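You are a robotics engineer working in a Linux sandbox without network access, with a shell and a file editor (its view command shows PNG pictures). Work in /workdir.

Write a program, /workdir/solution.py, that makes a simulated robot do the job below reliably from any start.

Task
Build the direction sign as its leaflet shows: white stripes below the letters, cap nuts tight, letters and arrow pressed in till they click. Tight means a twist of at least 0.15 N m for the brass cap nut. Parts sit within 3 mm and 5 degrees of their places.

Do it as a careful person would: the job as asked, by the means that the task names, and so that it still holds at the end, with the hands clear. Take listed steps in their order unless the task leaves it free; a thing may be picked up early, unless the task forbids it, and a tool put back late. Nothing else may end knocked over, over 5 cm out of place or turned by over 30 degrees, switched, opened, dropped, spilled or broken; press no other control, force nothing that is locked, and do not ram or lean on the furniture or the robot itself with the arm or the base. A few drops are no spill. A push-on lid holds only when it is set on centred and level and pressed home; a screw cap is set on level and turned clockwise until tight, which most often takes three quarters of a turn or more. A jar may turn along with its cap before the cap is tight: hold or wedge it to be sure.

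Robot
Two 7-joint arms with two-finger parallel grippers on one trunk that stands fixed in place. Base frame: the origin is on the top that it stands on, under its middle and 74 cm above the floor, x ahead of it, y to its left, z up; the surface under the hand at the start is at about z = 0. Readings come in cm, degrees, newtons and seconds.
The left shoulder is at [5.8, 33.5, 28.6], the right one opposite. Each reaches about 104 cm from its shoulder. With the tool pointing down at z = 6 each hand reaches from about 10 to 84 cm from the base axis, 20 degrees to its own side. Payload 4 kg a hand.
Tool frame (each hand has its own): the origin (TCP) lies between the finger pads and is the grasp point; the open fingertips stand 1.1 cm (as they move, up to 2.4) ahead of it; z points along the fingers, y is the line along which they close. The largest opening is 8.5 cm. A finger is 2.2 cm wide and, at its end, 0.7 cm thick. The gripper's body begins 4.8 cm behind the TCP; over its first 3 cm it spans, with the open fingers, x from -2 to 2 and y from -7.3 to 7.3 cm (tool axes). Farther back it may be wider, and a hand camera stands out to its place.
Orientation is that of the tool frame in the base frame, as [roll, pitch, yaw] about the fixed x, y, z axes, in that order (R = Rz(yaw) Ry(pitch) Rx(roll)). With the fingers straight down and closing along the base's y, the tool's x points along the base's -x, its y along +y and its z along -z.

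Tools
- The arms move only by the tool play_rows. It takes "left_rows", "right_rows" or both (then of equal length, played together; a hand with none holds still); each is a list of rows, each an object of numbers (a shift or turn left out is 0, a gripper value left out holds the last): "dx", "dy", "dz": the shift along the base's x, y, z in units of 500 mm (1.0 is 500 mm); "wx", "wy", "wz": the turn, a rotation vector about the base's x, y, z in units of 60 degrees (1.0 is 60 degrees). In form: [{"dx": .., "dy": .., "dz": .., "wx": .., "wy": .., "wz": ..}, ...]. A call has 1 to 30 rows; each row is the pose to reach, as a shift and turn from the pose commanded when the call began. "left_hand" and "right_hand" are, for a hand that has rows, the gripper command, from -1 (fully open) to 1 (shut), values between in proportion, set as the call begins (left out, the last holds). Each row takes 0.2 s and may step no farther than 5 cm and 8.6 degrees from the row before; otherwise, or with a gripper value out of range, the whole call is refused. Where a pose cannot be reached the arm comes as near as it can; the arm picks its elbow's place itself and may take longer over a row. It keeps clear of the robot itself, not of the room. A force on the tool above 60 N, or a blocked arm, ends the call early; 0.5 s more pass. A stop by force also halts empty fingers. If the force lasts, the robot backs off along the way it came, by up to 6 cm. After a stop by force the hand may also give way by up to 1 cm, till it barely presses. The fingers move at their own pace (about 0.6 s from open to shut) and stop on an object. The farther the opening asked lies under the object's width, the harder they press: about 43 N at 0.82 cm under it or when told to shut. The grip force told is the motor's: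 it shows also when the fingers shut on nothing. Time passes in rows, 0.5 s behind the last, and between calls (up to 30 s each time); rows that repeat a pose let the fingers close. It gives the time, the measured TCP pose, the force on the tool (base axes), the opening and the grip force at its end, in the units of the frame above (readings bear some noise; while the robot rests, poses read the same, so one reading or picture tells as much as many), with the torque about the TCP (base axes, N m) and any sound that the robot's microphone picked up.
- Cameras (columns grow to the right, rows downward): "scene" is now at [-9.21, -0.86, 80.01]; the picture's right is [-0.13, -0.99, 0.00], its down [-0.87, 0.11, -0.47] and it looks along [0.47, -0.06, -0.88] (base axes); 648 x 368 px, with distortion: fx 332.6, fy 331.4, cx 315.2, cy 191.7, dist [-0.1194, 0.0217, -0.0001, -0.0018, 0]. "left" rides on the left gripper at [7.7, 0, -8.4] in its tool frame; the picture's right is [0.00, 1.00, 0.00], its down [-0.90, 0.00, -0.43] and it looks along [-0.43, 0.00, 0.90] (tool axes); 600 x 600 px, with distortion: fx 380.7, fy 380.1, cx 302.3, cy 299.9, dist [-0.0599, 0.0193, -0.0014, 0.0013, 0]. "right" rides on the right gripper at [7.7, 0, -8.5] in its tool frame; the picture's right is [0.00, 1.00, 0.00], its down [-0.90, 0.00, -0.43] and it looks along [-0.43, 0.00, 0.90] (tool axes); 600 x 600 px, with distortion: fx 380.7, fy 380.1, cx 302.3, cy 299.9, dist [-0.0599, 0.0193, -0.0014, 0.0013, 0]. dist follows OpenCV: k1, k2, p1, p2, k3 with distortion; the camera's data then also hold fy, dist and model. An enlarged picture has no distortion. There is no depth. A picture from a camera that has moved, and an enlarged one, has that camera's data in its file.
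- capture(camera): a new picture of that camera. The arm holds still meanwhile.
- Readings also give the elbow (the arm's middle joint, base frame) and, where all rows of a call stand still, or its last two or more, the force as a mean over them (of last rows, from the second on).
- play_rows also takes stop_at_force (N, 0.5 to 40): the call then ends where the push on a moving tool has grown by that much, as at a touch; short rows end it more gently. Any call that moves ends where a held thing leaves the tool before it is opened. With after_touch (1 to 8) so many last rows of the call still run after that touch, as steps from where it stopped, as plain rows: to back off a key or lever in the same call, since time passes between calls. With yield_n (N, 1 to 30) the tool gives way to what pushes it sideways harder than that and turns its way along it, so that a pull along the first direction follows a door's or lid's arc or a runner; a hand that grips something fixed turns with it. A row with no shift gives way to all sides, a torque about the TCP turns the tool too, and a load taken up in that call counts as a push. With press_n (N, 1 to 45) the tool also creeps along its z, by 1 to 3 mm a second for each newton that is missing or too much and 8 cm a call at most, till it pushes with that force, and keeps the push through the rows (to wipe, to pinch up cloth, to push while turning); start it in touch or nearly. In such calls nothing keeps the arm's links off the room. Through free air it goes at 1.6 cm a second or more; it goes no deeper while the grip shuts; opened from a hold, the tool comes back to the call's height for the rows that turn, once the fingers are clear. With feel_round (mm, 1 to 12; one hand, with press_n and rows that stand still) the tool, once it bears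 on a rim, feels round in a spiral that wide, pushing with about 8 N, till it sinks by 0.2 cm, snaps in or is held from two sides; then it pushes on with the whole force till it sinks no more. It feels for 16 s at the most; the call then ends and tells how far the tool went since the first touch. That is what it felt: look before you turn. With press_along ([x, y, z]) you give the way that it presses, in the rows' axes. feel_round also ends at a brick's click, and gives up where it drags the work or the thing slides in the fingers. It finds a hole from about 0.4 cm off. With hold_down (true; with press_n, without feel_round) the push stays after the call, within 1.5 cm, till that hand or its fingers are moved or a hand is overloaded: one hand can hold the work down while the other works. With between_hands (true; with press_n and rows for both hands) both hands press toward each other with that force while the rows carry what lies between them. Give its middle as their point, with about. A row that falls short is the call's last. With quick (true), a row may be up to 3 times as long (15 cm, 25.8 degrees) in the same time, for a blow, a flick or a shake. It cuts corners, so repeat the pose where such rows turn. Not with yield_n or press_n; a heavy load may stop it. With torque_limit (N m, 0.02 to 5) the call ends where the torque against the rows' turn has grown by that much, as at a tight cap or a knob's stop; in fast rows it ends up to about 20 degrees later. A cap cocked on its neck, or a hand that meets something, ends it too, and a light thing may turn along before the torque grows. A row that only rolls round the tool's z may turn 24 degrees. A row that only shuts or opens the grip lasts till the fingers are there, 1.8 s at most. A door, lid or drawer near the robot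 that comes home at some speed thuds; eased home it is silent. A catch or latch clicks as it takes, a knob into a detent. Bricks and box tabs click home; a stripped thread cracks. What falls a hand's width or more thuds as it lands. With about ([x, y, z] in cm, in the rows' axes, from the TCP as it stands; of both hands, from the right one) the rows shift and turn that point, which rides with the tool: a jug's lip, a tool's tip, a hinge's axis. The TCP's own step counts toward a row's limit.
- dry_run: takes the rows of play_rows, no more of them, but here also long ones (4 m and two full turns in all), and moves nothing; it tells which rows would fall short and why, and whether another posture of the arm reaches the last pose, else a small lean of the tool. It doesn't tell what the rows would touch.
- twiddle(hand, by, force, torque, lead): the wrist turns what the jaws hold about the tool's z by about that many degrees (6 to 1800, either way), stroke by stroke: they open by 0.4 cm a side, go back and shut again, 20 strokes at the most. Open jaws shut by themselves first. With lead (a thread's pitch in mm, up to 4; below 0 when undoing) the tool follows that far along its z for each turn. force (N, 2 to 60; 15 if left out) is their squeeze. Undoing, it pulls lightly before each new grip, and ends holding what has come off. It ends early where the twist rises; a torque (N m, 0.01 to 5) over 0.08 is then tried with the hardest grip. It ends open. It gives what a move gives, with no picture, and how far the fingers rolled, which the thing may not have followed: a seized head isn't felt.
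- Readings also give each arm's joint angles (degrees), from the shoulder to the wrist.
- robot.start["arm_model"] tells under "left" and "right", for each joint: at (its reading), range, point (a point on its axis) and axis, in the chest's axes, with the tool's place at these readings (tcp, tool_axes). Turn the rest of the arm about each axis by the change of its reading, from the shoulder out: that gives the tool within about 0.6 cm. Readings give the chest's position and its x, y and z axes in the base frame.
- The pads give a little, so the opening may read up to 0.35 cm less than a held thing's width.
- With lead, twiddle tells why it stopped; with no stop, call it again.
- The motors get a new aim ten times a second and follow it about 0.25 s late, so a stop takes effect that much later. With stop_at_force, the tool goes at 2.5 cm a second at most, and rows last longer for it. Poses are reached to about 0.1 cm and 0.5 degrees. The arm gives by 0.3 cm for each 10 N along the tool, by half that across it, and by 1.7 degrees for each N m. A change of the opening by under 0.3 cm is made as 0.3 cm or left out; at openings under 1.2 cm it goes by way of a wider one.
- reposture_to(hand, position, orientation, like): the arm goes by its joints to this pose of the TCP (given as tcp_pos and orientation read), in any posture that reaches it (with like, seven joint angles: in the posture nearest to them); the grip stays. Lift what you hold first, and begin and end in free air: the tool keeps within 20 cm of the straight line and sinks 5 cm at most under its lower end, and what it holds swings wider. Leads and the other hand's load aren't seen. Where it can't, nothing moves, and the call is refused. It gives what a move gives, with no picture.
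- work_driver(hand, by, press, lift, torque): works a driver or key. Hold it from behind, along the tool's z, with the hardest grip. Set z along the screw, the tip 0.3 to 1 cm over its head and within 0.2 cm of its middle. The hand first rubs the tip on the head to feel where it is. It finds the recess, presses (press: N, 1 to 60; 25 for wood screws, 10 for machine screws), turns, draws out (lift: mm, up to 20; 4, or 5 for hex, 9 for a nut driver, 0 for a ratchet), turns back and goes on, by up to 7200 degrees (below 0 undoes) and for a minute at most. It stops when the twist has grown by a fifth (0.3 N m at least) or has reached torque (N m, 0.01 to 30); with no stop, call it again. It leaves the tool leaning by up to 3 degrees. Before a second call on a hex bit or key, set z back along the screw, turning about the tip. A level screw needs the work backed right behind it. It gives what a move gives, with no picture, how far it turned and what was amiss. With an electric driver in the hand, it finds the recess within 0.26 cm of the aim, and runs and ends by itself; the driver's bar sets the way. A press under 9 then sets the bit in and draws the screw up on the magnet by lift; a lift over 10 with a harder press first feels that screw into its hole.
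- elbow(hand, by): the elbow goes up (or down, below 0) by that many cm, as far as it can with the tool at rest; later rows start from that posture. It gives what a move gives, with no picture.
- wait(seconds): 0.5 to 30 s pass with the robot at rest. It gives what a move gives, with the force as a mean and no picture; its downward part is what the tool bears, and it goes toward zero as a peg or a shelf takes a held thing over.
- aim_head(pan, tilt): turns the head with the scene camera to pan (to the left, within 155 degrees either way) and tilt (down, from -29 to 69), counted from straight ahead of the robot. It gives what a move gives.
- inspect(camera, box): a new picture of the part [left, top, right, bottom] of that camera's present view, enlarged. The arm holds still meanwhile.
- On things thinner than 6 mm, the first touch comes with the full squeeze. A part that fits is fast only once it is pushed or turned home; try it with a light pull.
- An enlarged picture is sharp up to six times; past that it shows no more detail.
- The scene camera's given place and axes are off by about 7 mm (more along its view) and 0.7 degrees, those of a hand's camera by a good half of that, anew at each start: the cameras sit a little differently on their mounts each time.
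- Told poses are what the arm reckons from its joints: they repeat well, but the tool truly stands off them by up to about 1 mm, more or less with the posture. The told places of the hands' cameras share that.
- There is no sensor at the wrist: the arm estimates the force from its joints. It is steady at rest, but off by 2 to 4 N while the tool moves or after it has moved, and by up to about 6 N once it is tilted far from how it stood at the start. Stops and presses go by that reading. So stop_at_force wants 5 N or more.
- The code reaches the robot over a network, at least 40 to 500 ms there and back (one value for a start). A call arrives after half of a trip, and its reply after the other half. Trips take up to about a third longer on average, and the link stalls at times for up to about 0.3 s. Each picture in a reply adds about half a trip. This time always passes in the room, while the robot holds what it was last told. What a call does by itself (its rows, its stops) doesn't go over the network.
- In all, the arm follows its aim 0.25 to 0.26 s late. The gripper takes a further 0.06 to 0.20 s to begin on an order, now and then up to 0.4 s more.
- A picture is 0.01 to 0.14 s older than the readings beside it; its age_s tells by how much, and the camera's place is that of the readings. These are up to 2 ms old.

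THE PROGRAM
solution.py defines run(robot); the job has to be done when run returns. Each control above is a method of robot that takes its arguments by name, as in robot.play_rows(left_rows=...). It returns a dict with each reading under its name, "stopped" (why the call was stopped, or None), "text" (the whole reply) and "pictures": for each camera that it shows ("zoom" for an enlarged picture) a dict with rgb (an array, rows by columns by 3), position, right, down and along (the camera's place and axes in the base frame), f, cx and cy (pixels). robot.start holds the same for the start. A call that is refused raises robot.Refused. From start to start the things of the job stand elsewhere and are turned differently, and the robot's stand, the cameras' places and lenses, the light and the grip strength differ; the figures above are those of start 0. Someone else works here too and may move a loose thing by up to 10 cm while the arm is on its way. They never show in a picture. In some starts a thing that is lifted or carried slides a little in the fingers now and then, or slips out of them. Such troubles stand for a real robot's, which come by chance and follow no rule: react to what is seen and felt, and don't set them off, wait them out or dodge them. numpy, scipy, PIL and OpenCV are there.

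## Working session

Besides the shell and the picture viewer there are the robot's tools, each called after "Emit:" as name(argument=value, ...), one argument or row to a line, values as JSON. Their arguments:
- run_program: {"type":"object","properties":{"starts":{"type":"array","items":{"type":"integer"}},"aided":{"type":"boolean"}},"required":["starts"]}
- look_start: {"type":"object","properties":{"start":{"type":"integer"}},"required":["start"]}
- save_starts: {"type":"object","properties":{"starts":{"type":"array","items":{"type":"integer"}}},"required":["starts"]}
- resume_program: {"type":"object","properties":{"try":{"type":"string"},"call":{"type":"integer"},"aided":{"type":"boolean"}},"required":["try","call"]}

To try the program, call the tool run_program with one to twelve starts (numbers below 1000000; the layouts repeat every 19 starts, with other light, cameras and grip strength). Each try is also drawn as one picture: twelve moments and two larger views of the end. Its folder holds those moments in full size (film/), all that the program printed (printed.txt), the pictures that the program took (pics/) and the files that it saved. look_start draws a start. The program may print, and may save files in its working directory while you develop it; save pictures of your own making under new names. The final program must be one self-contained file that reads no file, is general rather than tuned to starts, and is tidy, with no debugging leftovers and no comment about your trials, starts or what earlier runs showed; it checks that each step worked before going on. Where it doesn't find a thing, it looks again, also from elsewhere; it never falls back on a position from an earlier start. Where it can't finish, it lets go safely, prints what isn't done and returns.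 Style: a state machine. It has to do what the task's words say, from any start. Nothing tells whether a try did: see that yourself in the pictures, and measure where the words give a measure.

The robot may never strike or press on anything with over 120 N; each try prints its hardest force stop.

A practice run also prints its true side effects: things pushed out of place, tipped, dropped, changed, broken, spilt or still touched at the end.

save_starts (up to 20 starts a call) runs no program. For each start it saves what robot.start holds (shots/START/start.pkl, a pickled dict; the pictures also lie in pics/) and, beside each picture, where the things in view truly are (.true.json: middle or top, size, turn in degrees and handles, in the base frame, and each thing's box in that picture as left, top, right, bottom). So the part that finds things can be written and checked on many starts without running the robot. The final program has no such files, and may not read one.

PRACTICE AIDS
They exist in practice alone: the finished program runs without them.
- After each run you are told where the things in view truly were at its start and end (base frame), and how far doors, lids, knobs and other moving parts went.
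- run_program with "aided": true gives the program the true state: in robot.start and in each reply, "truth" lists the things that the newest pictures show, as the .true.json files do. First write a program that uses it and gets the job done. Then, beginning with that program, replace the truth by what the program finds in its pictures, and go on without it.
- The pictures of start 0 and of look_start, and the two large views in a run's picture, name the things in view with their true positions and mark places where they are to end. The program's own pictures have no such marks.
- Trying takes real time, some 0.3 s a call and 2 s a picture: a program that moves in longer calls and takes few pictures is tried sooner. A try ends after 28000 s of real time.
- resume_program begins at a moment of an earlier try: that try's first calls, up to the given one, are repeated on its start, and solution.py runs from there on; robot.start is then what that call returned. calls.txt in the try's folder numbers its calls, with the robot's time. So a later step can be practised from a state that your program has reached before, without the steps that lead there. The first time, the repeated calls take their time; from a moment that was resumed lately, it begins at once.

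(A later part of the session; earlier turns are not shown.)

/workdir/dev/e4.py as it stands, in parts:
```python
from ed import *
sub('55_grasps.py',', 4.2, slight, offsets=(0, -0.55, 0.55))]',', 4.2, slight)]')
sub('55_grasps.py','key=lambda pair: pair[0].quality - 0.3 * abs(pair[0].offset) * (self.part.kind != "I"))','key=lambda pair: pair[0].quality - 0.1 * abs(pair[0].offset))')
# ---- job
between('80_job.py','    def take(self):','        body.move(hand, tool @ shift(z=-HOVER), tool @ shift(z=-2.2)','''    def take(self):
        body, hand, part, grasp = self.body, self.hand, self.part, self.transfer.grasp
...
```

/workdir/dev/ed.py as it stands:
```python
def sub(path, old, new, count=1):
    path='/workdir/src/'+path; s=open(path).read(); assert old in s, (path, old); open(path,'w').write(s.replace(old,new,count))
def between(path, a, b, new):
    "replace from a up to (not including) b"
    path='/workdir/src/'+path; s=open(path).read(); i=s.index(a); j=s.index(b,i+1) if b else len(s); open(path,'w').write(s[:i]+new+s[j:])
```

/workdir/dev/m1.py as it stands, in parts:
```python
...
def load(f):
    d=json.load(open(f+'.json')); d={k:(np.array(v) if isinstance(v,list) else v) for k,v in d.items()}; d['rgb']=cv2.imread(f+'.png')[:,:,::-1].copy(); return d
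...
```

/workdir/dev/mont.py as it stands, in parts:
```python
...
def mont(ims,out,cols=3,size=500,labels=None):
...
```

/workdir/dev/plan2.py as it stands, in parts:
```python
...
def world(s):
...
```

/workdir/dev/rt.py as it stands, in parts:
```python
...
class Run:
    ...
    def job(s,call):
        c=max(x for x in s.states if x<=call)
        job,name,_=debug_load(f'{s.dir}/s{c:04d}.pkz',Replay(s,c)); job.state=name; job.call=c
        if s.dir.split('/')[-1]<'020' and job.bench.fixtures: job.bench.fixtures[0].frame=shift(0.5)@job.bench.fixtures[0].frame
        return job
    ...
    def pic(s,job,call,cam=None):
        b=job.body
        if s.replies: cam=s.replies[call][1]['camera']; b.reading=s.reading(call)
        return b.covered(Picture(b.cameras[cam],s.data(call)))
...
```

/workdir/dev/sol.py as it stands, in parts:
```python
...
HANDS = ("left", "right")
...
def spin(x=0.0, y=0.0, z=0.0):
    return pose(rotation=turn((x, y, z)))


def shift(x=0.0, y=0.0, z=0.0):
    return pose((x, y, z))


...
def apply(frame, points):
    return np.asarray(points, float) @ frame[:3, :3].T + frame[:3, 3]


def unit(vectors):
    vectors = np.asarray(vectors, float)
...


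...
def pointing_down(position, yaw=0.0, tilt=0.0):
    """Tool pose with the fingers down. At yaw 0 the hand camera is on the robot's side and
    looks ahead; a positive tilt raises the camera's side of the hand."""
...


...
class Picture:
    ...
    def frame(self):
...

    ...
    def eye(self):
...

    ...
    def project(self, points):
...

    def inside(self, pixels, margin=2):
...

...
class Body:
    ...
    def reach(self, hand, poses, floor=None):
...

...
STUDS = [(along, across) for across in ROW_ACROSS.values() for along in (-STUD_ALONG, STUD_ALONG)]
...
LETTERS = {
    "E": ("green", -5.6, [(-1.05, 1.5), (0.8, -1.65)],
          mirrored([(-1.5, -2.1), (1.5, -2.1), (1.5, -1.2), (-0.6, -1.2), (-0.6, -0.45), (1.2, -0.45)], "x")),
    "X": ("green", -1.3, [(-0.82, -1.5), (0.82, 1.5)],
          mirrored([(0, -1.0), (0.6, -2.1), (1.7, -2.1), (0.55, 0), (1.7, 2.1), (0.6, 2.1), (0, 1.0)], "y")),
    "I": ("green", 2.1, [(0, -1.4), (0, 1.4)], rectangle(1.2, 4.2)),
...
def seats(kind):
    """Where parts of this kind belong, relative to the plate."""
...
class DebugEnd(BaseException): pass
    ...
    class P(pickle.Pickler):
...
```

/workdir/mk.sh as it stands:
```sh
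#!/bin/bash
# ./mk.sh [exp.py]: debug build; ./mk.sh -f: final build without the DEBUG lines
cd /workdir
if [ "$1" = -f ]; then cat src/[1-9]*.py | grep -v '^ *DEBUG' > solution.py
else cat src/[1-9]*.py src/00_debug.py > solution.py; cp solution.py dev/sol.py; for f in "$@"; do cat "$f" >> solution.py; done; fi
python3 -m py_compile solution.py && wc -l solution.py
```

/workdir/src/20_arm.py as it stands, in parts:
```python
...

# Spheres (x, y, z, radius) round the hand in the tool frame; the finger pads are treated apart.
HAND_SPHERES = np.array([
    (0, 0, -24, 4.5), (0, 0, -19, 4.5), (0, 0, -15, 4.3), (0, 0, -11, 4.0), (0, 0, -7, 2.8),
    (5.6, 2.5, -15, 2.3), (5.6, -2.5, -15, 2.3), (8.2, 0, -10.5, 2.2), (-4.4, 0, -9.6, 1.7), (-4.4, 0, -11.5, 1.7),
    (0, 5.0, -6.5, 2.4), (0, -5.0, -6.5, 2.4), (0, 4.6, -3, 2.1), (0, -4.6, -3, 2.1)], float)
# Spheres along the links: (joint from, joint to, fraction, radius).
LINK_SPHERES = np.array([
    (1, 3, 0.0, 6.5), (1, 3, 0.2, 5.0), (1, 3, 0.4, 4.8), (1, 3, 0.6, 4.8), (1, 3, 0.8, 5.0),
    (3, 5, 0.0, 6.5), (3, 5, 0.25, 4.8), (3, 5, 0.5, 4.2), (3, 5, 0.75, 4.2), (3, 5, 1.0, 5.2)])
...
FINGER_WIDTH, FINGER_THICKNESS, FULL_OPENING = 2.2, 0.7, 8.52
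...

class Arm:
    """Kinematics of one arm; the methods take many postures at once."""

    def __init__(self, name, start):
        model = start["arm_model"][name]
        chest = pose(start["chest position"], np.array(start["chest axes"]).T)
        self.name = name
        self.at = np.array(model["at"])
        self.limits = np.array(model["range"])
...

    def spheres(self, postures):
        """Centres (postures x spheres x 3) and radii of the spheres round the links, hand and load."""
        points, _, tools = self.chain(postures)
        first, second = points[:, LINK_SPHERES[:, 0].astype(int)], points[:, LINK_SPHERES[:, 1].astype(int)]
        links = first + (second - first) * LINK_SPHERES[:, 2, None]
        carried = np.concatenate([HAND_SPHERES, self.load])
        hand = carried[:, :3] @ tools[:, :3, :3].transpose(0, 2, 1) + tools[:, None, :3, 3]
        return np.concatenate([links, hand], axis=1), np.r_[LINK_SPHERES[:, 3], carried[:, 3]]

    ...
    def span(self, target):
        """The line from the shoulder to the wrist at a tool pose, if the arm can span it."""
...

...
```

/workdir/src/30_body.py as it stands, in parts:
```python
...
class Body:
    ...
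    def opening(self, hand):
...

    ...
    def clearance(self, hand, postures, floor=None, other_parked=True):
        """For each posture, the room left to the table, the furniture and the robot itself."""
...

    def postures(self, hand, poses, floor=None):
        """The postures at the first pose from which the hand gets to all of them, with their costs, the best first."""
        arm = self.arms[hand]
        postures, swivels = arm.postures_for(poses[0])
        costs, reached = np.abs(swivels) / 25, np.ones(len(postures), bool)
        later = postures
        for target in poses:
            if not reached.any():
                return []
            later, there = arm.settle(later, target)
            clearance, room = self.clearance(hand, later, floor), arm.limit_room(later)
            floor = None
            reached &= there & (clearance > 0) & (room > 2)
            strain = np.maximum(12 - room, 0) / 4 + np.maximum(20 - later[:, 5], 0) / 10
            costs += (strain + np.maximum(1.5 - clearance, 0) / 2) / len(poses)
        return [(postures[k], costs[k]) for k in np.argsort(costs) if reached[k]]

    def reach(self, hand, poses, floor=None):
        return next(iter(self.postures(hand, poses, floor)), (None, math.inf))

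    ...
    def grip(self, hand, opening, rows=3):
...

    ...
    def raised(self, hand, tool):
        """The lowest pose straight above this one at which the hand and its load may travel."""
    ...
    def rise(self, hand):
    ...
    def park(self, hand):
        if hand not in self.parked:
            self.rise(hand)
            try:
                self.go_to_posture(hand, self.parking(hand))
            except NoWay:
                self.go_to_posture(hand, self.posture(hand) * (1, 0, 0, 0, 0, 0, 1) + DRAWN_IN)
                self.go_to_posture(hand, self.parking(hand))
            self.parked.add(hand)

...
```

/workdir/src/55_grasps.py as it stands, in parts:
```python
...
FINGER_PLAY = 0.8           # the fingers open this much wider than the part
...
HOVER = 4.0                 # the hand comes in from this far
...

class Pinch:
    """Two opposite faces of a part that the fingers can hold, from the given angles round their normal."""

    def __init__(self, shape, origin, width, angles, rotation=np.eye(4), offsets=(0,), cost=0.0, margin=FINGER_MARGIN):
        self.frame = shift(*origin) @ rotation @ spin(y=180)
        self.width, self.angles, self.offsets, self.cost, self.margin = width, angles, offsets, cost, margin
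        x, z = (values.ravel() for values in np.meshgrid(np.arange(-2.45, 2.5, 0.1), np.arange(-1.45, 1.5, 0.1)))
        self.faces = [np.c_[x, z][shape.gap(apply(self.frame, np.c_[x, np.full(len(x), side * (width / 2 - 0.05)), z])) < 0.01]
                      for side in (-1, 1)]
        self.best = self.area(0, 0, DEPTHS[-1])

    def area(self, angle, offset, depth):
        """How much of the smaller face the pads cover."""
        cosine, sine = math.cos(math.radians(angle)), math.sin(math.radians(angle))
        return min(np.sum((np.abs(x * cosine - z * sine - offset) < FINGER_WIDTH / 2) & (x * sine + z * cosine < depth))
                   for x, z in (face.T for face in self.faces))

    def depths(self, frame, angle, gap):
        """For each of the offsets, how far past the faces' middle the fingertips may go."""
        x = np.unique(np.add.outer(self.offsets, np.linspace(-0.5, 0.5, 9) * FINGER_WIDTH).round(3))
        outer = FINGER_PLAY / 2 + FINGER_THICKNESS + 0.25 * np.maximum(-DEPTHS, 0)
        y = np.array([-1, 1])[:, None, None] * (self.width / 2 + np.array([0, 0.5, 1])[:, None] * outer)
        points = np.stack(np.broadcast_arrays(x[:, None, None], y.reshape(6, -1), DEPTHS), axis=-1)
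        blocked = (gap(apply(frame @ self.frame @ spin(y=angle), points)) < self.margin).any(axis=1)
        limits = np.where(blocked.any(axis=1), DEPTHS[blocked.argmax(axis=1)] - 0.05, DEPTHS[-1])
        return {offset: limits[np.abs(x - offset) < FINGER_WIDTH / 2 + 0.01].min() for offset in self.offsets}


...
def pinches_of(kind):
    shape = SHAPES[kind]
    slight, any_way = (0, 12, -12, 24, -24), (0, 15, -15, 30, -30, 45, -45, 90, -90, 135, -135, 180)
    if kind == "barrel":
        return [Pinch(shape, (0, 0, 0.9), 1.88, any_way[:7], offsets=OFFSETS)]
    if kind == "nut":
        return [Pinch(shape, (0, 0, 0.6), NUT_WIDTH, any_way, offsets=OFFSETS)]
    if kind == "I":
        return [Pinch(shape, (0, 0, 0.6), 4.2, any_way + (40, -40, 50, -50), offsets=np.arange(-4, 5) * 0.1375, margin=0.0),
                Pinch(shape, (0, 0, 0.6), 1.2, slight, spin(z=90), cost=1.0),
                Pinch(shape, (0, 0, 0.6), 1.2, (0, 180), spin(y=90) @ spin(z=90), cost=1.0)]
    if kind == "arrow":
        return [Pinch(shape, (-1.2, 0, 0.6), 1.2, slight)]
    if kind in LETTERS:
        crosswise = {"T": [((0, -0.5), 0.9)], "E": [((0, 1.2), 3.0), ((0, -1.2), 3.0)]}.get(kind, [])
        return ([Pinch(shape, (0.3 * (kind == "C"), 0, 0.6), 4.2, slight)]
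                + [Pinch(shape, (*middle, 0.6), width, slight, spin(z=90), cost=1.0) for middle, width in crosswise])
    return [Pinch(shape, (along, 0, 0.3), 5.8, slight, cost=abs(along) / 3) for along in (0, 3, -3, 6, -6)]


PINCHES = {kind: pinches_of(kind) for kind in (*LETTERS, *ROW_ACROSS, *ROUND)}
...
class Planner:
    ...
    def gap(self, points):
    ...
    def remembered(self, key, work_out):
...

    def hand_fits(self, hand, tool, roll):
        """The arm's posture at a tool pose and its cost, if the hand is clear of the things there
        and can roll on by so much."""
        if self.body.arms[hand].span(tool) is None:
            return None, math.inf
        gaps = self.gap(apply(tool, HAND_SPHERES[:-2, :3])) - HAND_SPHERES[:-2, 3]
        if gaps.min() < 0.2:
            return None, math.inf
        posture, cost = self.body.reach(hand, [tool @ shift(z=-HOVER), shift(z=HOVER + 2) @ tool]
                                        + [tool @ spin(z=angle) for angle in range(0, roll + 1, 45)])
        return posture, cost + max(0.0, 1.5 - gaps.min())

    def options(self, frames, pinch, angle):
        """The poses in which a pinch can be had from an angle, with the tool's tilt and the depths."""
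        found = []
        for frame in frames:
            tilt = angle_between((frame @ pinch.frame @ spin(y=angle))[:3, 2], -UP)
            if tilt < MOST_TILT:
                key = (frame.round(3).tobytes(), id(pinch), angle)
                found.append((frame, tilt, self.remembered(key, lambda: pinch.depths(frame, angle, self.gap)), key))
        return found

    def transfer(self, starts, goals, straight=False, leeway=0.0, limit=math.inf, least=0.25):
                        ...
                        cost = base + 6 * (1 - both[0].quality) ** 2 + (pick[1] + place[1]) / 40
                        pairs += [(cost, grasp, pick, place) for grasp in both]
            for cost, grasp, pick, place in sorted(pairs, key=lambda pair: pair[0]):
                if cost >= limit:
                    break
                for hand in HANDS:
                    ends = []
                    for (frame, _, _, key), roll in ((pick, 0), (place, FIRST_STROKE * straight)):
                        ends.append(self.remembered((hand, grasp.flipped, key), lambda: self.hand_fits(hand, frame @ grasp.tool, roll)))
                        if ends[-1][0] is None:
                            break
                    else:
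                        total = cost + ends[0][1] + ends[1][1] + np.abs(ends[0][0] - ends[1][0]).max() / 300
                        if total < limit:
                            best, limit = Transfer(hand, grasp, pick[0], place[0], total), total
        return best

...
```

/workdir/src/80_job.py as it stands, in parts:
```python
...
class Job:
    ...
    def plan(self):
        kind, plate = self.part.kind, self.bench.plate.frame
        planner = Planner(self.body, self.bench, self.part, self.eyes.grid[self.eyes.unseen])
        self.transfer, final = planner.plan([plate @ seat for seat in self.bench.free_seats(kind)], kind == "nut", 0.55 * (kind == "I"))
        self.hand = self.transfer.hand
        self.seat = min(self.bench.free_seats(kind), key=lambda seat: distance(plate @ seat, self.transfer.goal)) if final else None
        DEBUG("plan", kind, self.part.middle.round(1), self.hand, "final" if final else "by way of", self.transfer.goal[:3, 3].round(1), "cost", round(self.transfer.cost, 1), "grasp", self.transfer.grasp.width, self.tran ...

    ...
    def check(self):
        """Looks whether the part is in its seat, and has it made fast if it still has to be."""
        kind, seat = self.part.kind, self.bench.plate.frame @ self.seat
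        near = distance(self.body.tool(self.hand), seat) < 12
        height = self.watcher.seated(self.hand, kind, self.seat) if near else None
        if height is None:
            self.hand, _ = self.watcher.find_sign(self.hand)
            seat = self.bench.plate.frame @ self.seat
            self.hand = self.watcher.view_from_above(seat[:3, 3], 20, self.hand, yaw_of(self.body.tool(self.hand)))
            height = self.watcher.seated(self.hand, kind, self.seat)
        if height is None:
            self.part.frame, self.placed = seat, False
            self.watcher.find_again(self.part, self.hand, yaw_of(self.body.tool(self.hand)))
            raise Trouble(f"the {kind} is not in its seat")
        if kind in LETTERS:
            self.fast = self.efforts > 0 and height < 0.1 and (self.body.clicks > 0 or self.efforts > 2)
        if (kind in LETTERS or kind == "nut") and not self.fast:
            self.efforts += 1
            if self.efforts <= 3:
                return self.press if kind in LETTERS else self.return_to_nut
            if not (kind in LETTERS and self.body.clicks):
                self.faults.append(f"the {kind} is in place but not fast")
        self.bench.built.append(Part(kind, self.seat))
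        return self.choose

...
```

```bash
cd /workdir/dev; python3 - <<'E'
from ed import *
between('55_grasps.py','''    if kind == "arrow":
        return [Pinch''','''    return [Pinch(shape, (along''','''    if kind in LETTERS:
        return [Pinch(shape, (*middle, 0.6), width, slight, spin(z=yaw), cost=cost) for middle, width, yaw, cost in LETTER_PINCHES[kind]]
''')
sub('55_grasps.py','''

class Pinch:''','''# Middle, width, direction and cost of the pinches; the dear ones hold a letter by its corners.
LETTER_PINCHES = {
    "E": [((0, 0), 4.2, 0, 0), ((0, 1.2), 3.0, 90, 1), ((0, -1.2), 3.0, 90, 1)],
    "X": [((0, 0), 4.2, 0, 0), ((0, 2.0), 3.4, 90, 3), ((0, -2.0), 3.4, 90, 3)],
    "T": [((0, 0), 4.2, 0, 0), ((0, -0.5), 0.9, 90, 1), ((0, 1.65), 3.2, 90, 1.5)],
    "W": [((0, 0), 4.2, 0, 0), ((0, 2.0), 5.2, 90, 3)],
    "C": [((0.3, 0), 4.2, 0, 0), ((0, 1.25), 3.2, 90, 2), ((0, -1.25), 3.2, 90, 2)],
    "arrow": [((-1.2, 0), 1.2, 0, 0), ((0, 0), 5.2, 90, 2), ((0.3, 0), 3.8, 0, 3)]}


class Pinch:''')
sub('55_grasps.py','side * (width / 2 - 0.05)','side * (width / 2 - 0.08)')
sub('80_job.py','0.55 * (kind == "I")','0.57 * (kind == "I")')
E
cd ..; ./mk.sh; cd dev; python3 -c "
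from t import *
print({k:[p.best for p in PINCHES[k]] for k in PINCHES})"; (python3 plan2.py 8 10 14 16 > /tmp/a.txt 2>&1 &) ; python3 plan2.py 12 15 18; python3 - <<'E'
from plan2 import *
for s in range(19):
  b,be,e=world(s)
  def room(plate):
    out=[]
    for seat in seats('nut'):
        c=[]
        for hand,yaw in itertools.product(HANDS,range(0,360,30)):
            tool=pointing_down(apply(plate,seat[:3,3])+(0,0,2.7),yaw)
            c.append(b.reach(hand,[shift(z=HOVER)@tool]+[tool@spin(z=a) for a in (0,45,90,135)])[1])
        out.append((int(np.isfinite(c).sum()),round(min(c),1)))
    return out
  r=room(be.plate.frame)
  if min(r)[0]<8: print(s,r)
  if s==12:
    for stud in STUDS: print(stud,room(be.plate.frame@shift(*4*unit(stud))))
E
cat /tmp/a.txt
```

```text
2600 solution.py
{'E': [264, 108, 108], 'X': [132, 24, 24], 'I': [144, 264, 264], 'T': [120, 264, 120], 'W': [120, 36], 'C': [264, 120, 120], 'arrow': [264, 24, 12], 'green': [132, 132, 132, 132, 132], 'blue': [132, 132, 132, 132, 132], 'barrel': [144], 'nut': [96]}
12 (-3, -3.0) True !!nut[ 37. -15.] !!nut[ 23. -20.] I[51 30]c4.7w4.2a40q0.56 !!T[17. 36.] W[45 40]c4.0w4.2a-24q0.50 28
15 (-98, -98.0) True I>[20  9]c5.8w1.2a0q0.83 I[36 -4]c4.5w4.2a40q0.56 W[11 -2]c6.4w5.2a-24q0.53 13
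18 (-89, -89.0) True I[50 29]c4.8w4.2a40q0.56 7
1 [(10, 0.0), (20, 0.0), (0, inf), (12, 0.0)]
6 [(22, 0.0), (9, 0.0), (22, 0.0), (3, 0.0)]
12 [(0, inf), (23, 0.0), (0, inf), (23, 0.0)]
(-12.2, 4.5) [(0, inf), (23, 0.0), (0, inf), (23, 0.0)]
(12.2, 4.5) [(23, 0.1), (22, 0.0), (0, inf), (22, 0.0)]
(-12.2, -4.5) [(0, inf), (23, 0.0), (0, inf), (23, 0.0)]
(12.2, -4.5) [(0, inf), (22, 0.0), (0, inf), (22, 0.0)]
8 (-92, -92.0) True I[42  7]c4.9w4.2a-45q0.54 !!W[40. 29.] 15
10 (-93, -93.0) True I>[49  1]c5.9w1.2a0q0.83 I[44  0]c4.5w4.2a40q0.56 X>[14 27]c4.1w3.4a0q1.00 T[23  5]c3.5w4.2a-24q0.45 12
14 (-93, -93.0) True I[63 34]c4.6w4.2a-40q0.56 X>[51 34]c5.6w4.2a-24q0.20 11
16 (-92, -92.0) True nut>[  8 -25]c3.3w2.19a-30q0.69 I>[62 16]c6.4w1.2a0q0.83 I[20  2]c4.8w4.2a-45q0.54 W[47 30]c6.5w5.2a-12q0.39 22
```

```bash
cd /workdir/dev; cat > q17.py <<'E'
from rt import *
c=[]
for s in range(10):
    r=Run(f'019_start{s}'); j=r.job(r.states[1])
    for x in r.files:
        n,k,rep=r.replies[x]
        if k['camera']=='scene' or n!='capture': continue
        d=dict(next(iter(rep['pictures'].values()))); d['rgb']=np.zeros((600,600,3),np.uint8)
        p=Picture(j.body.cameras[k['camera']],d); P=np.array([[7,0,8.],[0,0,0],[0,0,14]]); px=p.project(P)
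        if p.inside(px,30).all() and (px[:,1]<380).all(): c.append((round(np.linalg.norm(p.eye-P[0])),s,x,p.eye.round().tolist()))
for x in sorted(c)[:14]: print(x)
pickle.dump(sorted(c),open('/tmp/c.pkl','wb'))
E
python3 q17.py
```

```text
(23, 6, 423, [12.0, -8.0, 29.0])
(23, 6, 562, [11.0, 8.0, 29.0])
(25, 6, 413, [11.0, 12.0, 29.0])
(28, 4, 145, [8.0, -19.0, 29.0])
```

```bash
cd /workdir/dev; cat > q18.py <<'E'
from rt import *
def box(im,p,lo,hi,col):
    C=np.array(list(itertools.product(*zip(lo,hi))),float)
    for a,b in itertools.combinations(range(8),2):
        if np.sum(C[a]!=C[b])==1:
            L=p.project(np.linspace(C[a],C[b],8)); cv2.polylines(im,[np.int32(L*16)],False,col,1,cv2.LINE_AA,4)
ims=[]
for d,s,x,_ in pickle.load(open('/tmp/c.pkl','rb')):
    r=Run(f'019_start{s}'); j=r.job(r.states[1]); p=r.pic(j,x); im=np.clip(255*(p.rgb/255.)**0.6,0,255).astype(np.uint8)
    box(im,p,(-6,-2.65,7),(7.4,2.65,10),(255,0,0))
    u,v=p.project(np.array([[3,0,6.]]))[0].astype(int); u=np.clip(u,170,430); v=np.clip(v,170,430); ims.append(im[v-170:v+170,u-170:u+170])
mont(ims,'/workdir/view/a.png',cols=2,size=600)
E
python3 q18.py
```

```text
(no output)
```

View /workdir/view/a.png

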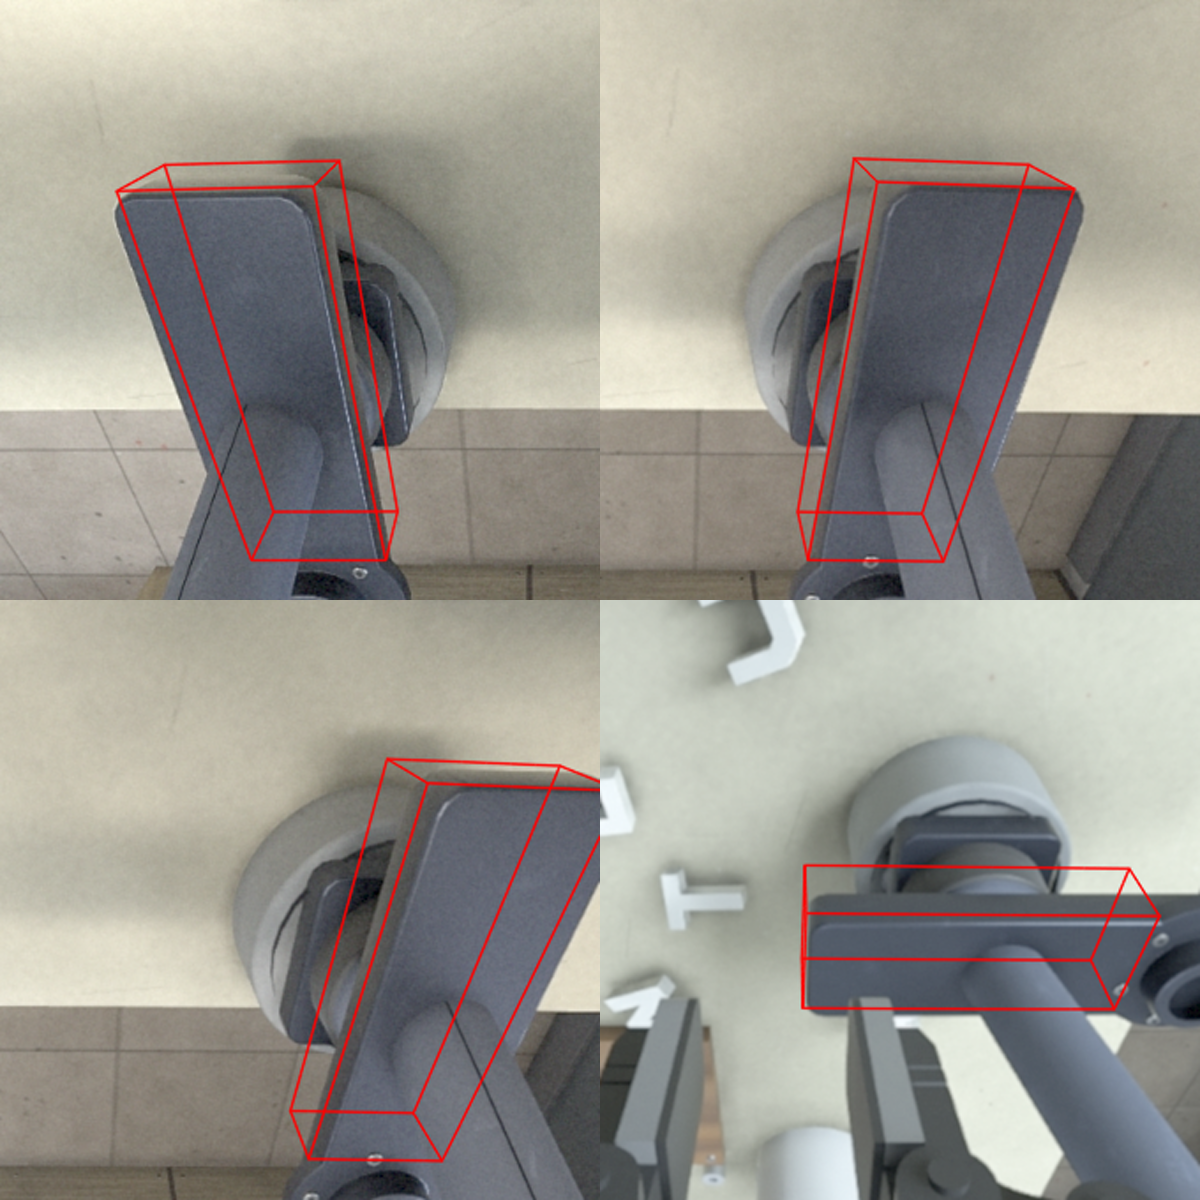

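```bash
cd /workdir/dev; python3 - <<'E'
from ed import *
between('20_arm.py','MAST_SPHERES = np.array(','FINGER_WIDTH, ','''MAST_SPHERES = np.array(
    [(0, 0, 0, 5.2), (0, 0, 2.5, 5.0), (0, 0, 6, 3.6), (-5, 0, 9, 4.0), (-10, 0, 82, 8.0)]
    + [(x, y, 9.5, 1.5) for x in (6.1, 4.4, 2.7) for y in (-1.4, 0, 1.4)]
    + [(2.3 - 0.265 * z, 0, z, 2.5) for z in range(9, 76, 3)], float)
''')
E
cd ..; ./mk.sh; cd dev; cat > q19.py <<'E'
from plan2 import *
for s in (1,6,12):
  b,be,e=world(s)
  def room(plate):
    out=[]
    for seat in seats('nut'):
        c=[]
        for hand,yaw in itertools.product(HANDS,range(0,360,30)):
            tool=pointing_down(apply(plate,seat[:3,3])+(0,0,2.7),yaw)
            c.append(b.reach(hand,[shift(z=HOVER)@tool]+[tool@spin(z=a) for a in (0,45,90,135)])[1])
        out.append((int(np.isfinite(c).sum()),round(min(c),1)))
    return out
  print(s,room(be.plate.frame))
  for stud in STUDS: print('  ',stud,room(be.plate.frame@shift(*4.2*unit(stud))))
E
python3 q19.py
```

```text
2601 solution.py
1 [(10, 0.0), (20, 0.0), (0, inf), (12, 0.0)]
   (-12.2, 4.5) [(9, 0.0), (21, 0.0), (0, inf), (12, 0.0)]
   (12.2, 4.5) [(10, 0.0), (12, 0.1), (6, 0.0), (11, 0.0)]
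   (-12.2, -4.5) [(5, 0.0), (21, 0.0), (0, inf), (12, 0.0)]
   (12.2, -4.5) [(10, 0.0), (12, 0.0), (5, 0.0), (12, 0.0)]
6 [(22, 0.0), (9, 0.0), (22, 0.0), (3, 0.0)]
   (-12.2, 4.5) [(22, 0.0), (21, 0.0), (23, 0.0), (10, 0.0)]
   (12.2, 4.5) [(22, 0.0), (21, 0.0), (22, 0.0), (5, 0.0)]
   (-12.2, -4.5) [(22, 0.0), (10, 0.0), (0, inf), (3, 0.0)]
   (12.2, -4.5) [(23, 0.0), (9, 0.0), (22, 0.0), (0, inf)]
12 [(0, inf), (23, 0.0), (0, inf), (23, 0.0)]
   (-12.2, 4.5) [(0, inf), (23, 0.0), (0, inf), (23, 0.0)]
   (12.2, 4.5) [(23, 0.1), (22, 0.0), (0, inf), (22, 0.0)]
   (-12.2, -4.5) [(0, inf), (23, 0.0), (0, inf), (23, 0.0)]
   (12.2, -4.5) [(0, inf), (22, 0.0), (16, 0.2), (22, 0.0)]
```

```bash
cd /workdir/dev; grep -n "HAND_SPHERES\|\.spheres(\|outline_spheres\|clearance(\|\.reach(\|\.postures(" ../src/*.py | cut -c1-170
```

```text
../src/20_arm.py:5:HAND_SPHERES = np.array([
../src/20_arm.py:67:        carried = np.concatenate([HAND_SPHERES, self.load])
../src/20_arm.py:71:    def outline_spheres(self, posture, with_hand):
../src/20_arm.py:73:        centres, radii = self.spheres(posture)
../src/30_body.py:109:    def clearance(self, hand, postures, floor=None, other_parked=True):
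../src/30_body.py:113:        centres, radii = arm.spheres(postures)
../src/30_body.py:114:        others, other_radii = self.arms[other].spheres(
../src/30_body.py:118:        links, hand_end = len(LINK_SPHERES), len(LINK_SPHERES) + len(HAND_SPHERES)
../src/30_body.py:140:            clearance, room = self.clearance(hand, later, floor), arm.limit_room(later)
../src/30_body.py:148:        return next(iter(self.postures(hand, poses, floor)), (None, math.inf))
../src/30_body.py:204:        return postures is not None and postures[:, 5].min() > 0 and self.clearance(hand, postures, floor, False).min() > 0
../src/30_body.py:229:        least = min(0.0, *(self.clearance(hand, np.array([start, goal]), TRAVEL_FLOOR, False) - 0.1))
../src/30_body.py:232:            return self.clearance(hand, self.between(first, second), TRAVEL_FLOOR, False).min() > least
../src/30_body.py:245:        vias = vias[(self.arms[hand].limit_room(vias) > 3) & (self.clearance(hand, vias, TRAVEL_FLOOR, False) > 0.5)]
../src/30_body.py:270:            planned = self.clearance(hand, self.between(self.posture(hand), via), None, False).min()
../src/30_body.py:274:                    and self.clearance(hand, postures, None, False).min() > min(planned - 0.2, 3.0)):
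../src/30_body.py:286:        spheres = np.concatenate([HAND_SPHERES, self.arms[hand].load, [(0, 0, 2.5, 0)]])
../src/30_body.py:319:        for posture, _ in self.postures(hand, poses)[:4]:
../src/30_body.py:349:            spheres += [arm.foot_spheres, arm.outline_spheres(posture, hand != picture.camera.name)]
../src/55_grasps.py:106:        gaps = self.gap(apply(tool, HAND_SPHERES[:-2, :3])) - HAND_SPHERES[:-2, 3]
../src/55_grasps.py:109:        posture, cost = self.body.reach(hand, [tool @ shift(z=-HOVER), shift(z=HOVER + 2) @ tool]
../src/70_eyes.py:73:            posture, cost = self.body.reach(hand, [tool], TRAVEL_FLOOR)
../src/70_eyes.py:215:                posture, cost = self.body.reach(hand, [tool], TRAVEL_FLOOR)
../src/80_job.py:200:            return [shift(z=8 if body.reach(hand, [shift(z=8) @ over, over])[0] is not None else 3) @ over]
../src/80_job.py:204:            posture, _ = body.reach(hand, [tool, over], TRAVEL_FLOOR)
../src/80_job.py:327:            _, cost = body.reach(hand, [shift(z=HOVER) @ tool] + [tool @ spin(z=angle) for angle in (0, 45, 90, 135)])
../src/80_job.py:351:                    or self.body.clearance(self.hand, posture, None, False)[0] < 0.3):
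../src/80_job.py:405:            _, cost = body.reach(hand, [shift(z=2) @ tool, shift(z=-2) @ tool])
```

```bash
cd /workdir/dev; python3 - <<'E'
from ed import *
between('20_arm.py','# Spheres (x, y, z, radius) round the hand','# Spheres along the links','''# Spheres (x, y, z, radius) round the wrist, the gripper's body and the camera, in the tool frame.
WRIST_SPHERES = [(0, 0, -24, 4.5), (0, 0, -19, 4.5), (0, 0, -15, 4.3), (0, 0, -11, 4.0), (0, 0, -7, 2.8), (5.6, 2.5, -15, 2.3),
                 (5.6, -2.5, -15, 2.3), (8.2, 0, -10.5, 2.2), (-4.4, 0, -9.6, 1.7), (-4.4, 0, -11.5, 1.7)]
''')
sub('20_arm.py','''class Arm:''','''def hand_spheres(opening):
    """Spheres round the hand at an opening; the finger pads are treated apart."""
    knuckle, joint = np.array([0, 5.3 + 0.08 * opening, -7.2 - 0.25 * opening, 1.6]), np.array([0, 2.2 + 0.43 * opening, -3.4 - 0.15 * opening, 1.6])
    finger = np.array([knuckle, joint, (knuckle + joint) / 2, (0, 1.2 + opening / 4, -5.8, 2.1)])
    return np.concatenate([WRIST_SPHERES, finger, finger * (1, -1, 1, 1)])


class Arm:''')
sub('20_arm.py','def spheres(self, postures):','def spheres(self, postures, opening=FULL_OPENING):')
sub('20_arm.py','np.concatenate([HAND_SPHERES, self.load])','np.concatenate([hand_spheres(opening), self.load])')
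sub('30_body.py','other_parked=True):','other_parked=True, opening=None):')
sub('30_body.py','centres, radii = arm.spheres(postures)','centres, radii = arm.spheres(postures, opening or self.opening(hand))')
sub('30_body.py','len(LINK_SPHERES) + len(HAND_SPHERES)','len(radii) - len(arm.load)')
sub('30_body.py','def postures(self, hand, poses, floor=None):','def postures(self, hand, poses, floor=None, opening=None):')
sub('30_body.py','self.clearance(hand, later, floor), arm','self.clearance(hand, later, floor, opening=opening), arm')
sub('30_body.py','def reach(self, hand, poses, floor=None):','def reach(self, hand, poses, floor=None, opening=None):')
sub('30_body.py','self.postures(hand, poses, floor)), (None','self.postures(hand, poses, floor, opening)), (None')
sub('30_body.py','np.concatenate([HAND_SPHERES, self.arms','np.concatenate([hand_spheres(self.opening(hand)), self.arms')
sub('30_body.py','''        self.rise(hand)
        above = self.raised(hand, target)
''','''        self.rise(hand)
        if opening is not None and opening < self.opening(hand) - 1:
            self.grip(hand, opening, 1)
        above = self.raised(hand, target)
''')
between('55_grasps.py','    def hand_fits(','    def options(','''    def hand_fits(self, hand, tool, opening, roll):
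        """The arm's posture at a tool pose and its cost, if the hand is clear of the things there
        and can roll on by so much."""
        if self.body.arms[hand].span(tool) is None:
            return None, math.inf
        spheres = hand_spheres(opening)
        gaps = self.gap(apply(tool, spheres[:, :3])) - spheres[:, 3]
        if gaps.min() < 0.2:
            return None, math.inf
        poses = [tool @ shift(z=-HOVER), shift(z=HOVER + 2) @ tool] + [tool @ spin(z=angle) for angle in range(0, roll + 1, 27)]
        posture, cost = self.body.reach(hand, poses, opening=opening)
        return posture, cost + max(0.0, 1.5 - gaps.min())

''')
sub('55_grasps.py','''                        ends.append(self.remembered((hand, grasp.flipped, key), lambda: self.hand_fits(hand, frame @ grasp.tool, roll)))''',
'''                        ends.append(self.remembered((hand, grasp.flipped, key), lambda: self.hand_fits(
                            hand, frame @ grasp.tool, grasp.width + FINGER_PLAY, roll)))''')
E
cd ..; ./mk.sh; cd dev; sed -i 's/for a in (0,45,90,135)\])/for a in range(0,136,27)],opening=3)/' q19.py; python3 q19.py
```

```text
2610 solution.py
1 [(10, 0.0), (20, 0.0), (0, inf), (12, 0.0)]
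   (-12.2, 4.5) [(9, 0.0), (21, 0.0), (0, inf), (12, 0.0)]
   (12.2, 4.5) [(10, 0.0), (12, 0.0), (5, 0.0), (11, 0.0)]
   (-12.2, -4.5) [(6, 0.0), (21, 0.0), (0, inf), (12, 0.0)]
   (12.2, -4.5) [(10, 0.0), (12, 0.0), (5, 0.0), (11, 0.0)]
6 [(22, 0.0), (9, 0.0), (22, 0.0), (3, 0.0)]
   (-12.2, 4.5) [(21, 0.0), (21, 0.0), (23, 0.0), (10, 0.0)]
   (12.2, 4.5) [(22, 0.0), (21, 0.0), (22, 0.0), (5, 0.0)]
   (-12.2, -4.5) [(22, 0.0), (10, 0.0), (21, 0.1), (3, 0.0)]
   (12.2, -4.5) [(23, 0.0), (9, 0.0), (23, 0.0), (0, inf)]
12 [(0, inf), (23, 0.0), (0, inf), (23, 0.0)]
   (-12.2, 4.5) [(0, inf), (23, 0.0), (0, inf), (23, 0.0)]
   (12.2, 4.5) [(22, 0.0), (22, 0.0), (22, 0.1), (22, 0.0)]
   (-12.2, -4.5) [(0, inf), (23, 0.0), (0, inf), (23, 0.0)]
   (12.2, -4.5) [(22, 0.0), (22, 0.0), (22, 0.0), (22, 0.0)]
```

```bash
cd /workdir && wc -l src/* && cat mk.sh
```

```text
    77 src/00_debug.py
    97 src/10_geometry.py
   143 src/20_arm.py
   125 src/25_pictures.py
   369 src/30_body.py
   195 src/40_shapes.py
   142 src/45_fitting.py
   121 src/50_bench.py
   217 src/55_grasps.py
    93 src/60_finding.py
   185 src/62_small.py
   228 src/70_eyes.py
   137 src/75_watching.py
   481 src/80_job.py
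  2610 total
#!/bin/bash
# ./mk.sh [exp.py]: debug build; ./mk.sh -f: final build without the DEBUG lines
cd /workdir
if [ "$1" = -f ]; then cat src/[1-9]*.py | grep -v '^ *DEBUG' > solution.py
else cat src/[1-9]*.py src/00_debug.py > solution.py; cp solution.py dev/sol.py; for f in "$@"; do cat "$f" >> solution.py; done; fi
python3 -m py_compile solution.py && wc -l solution.py
```

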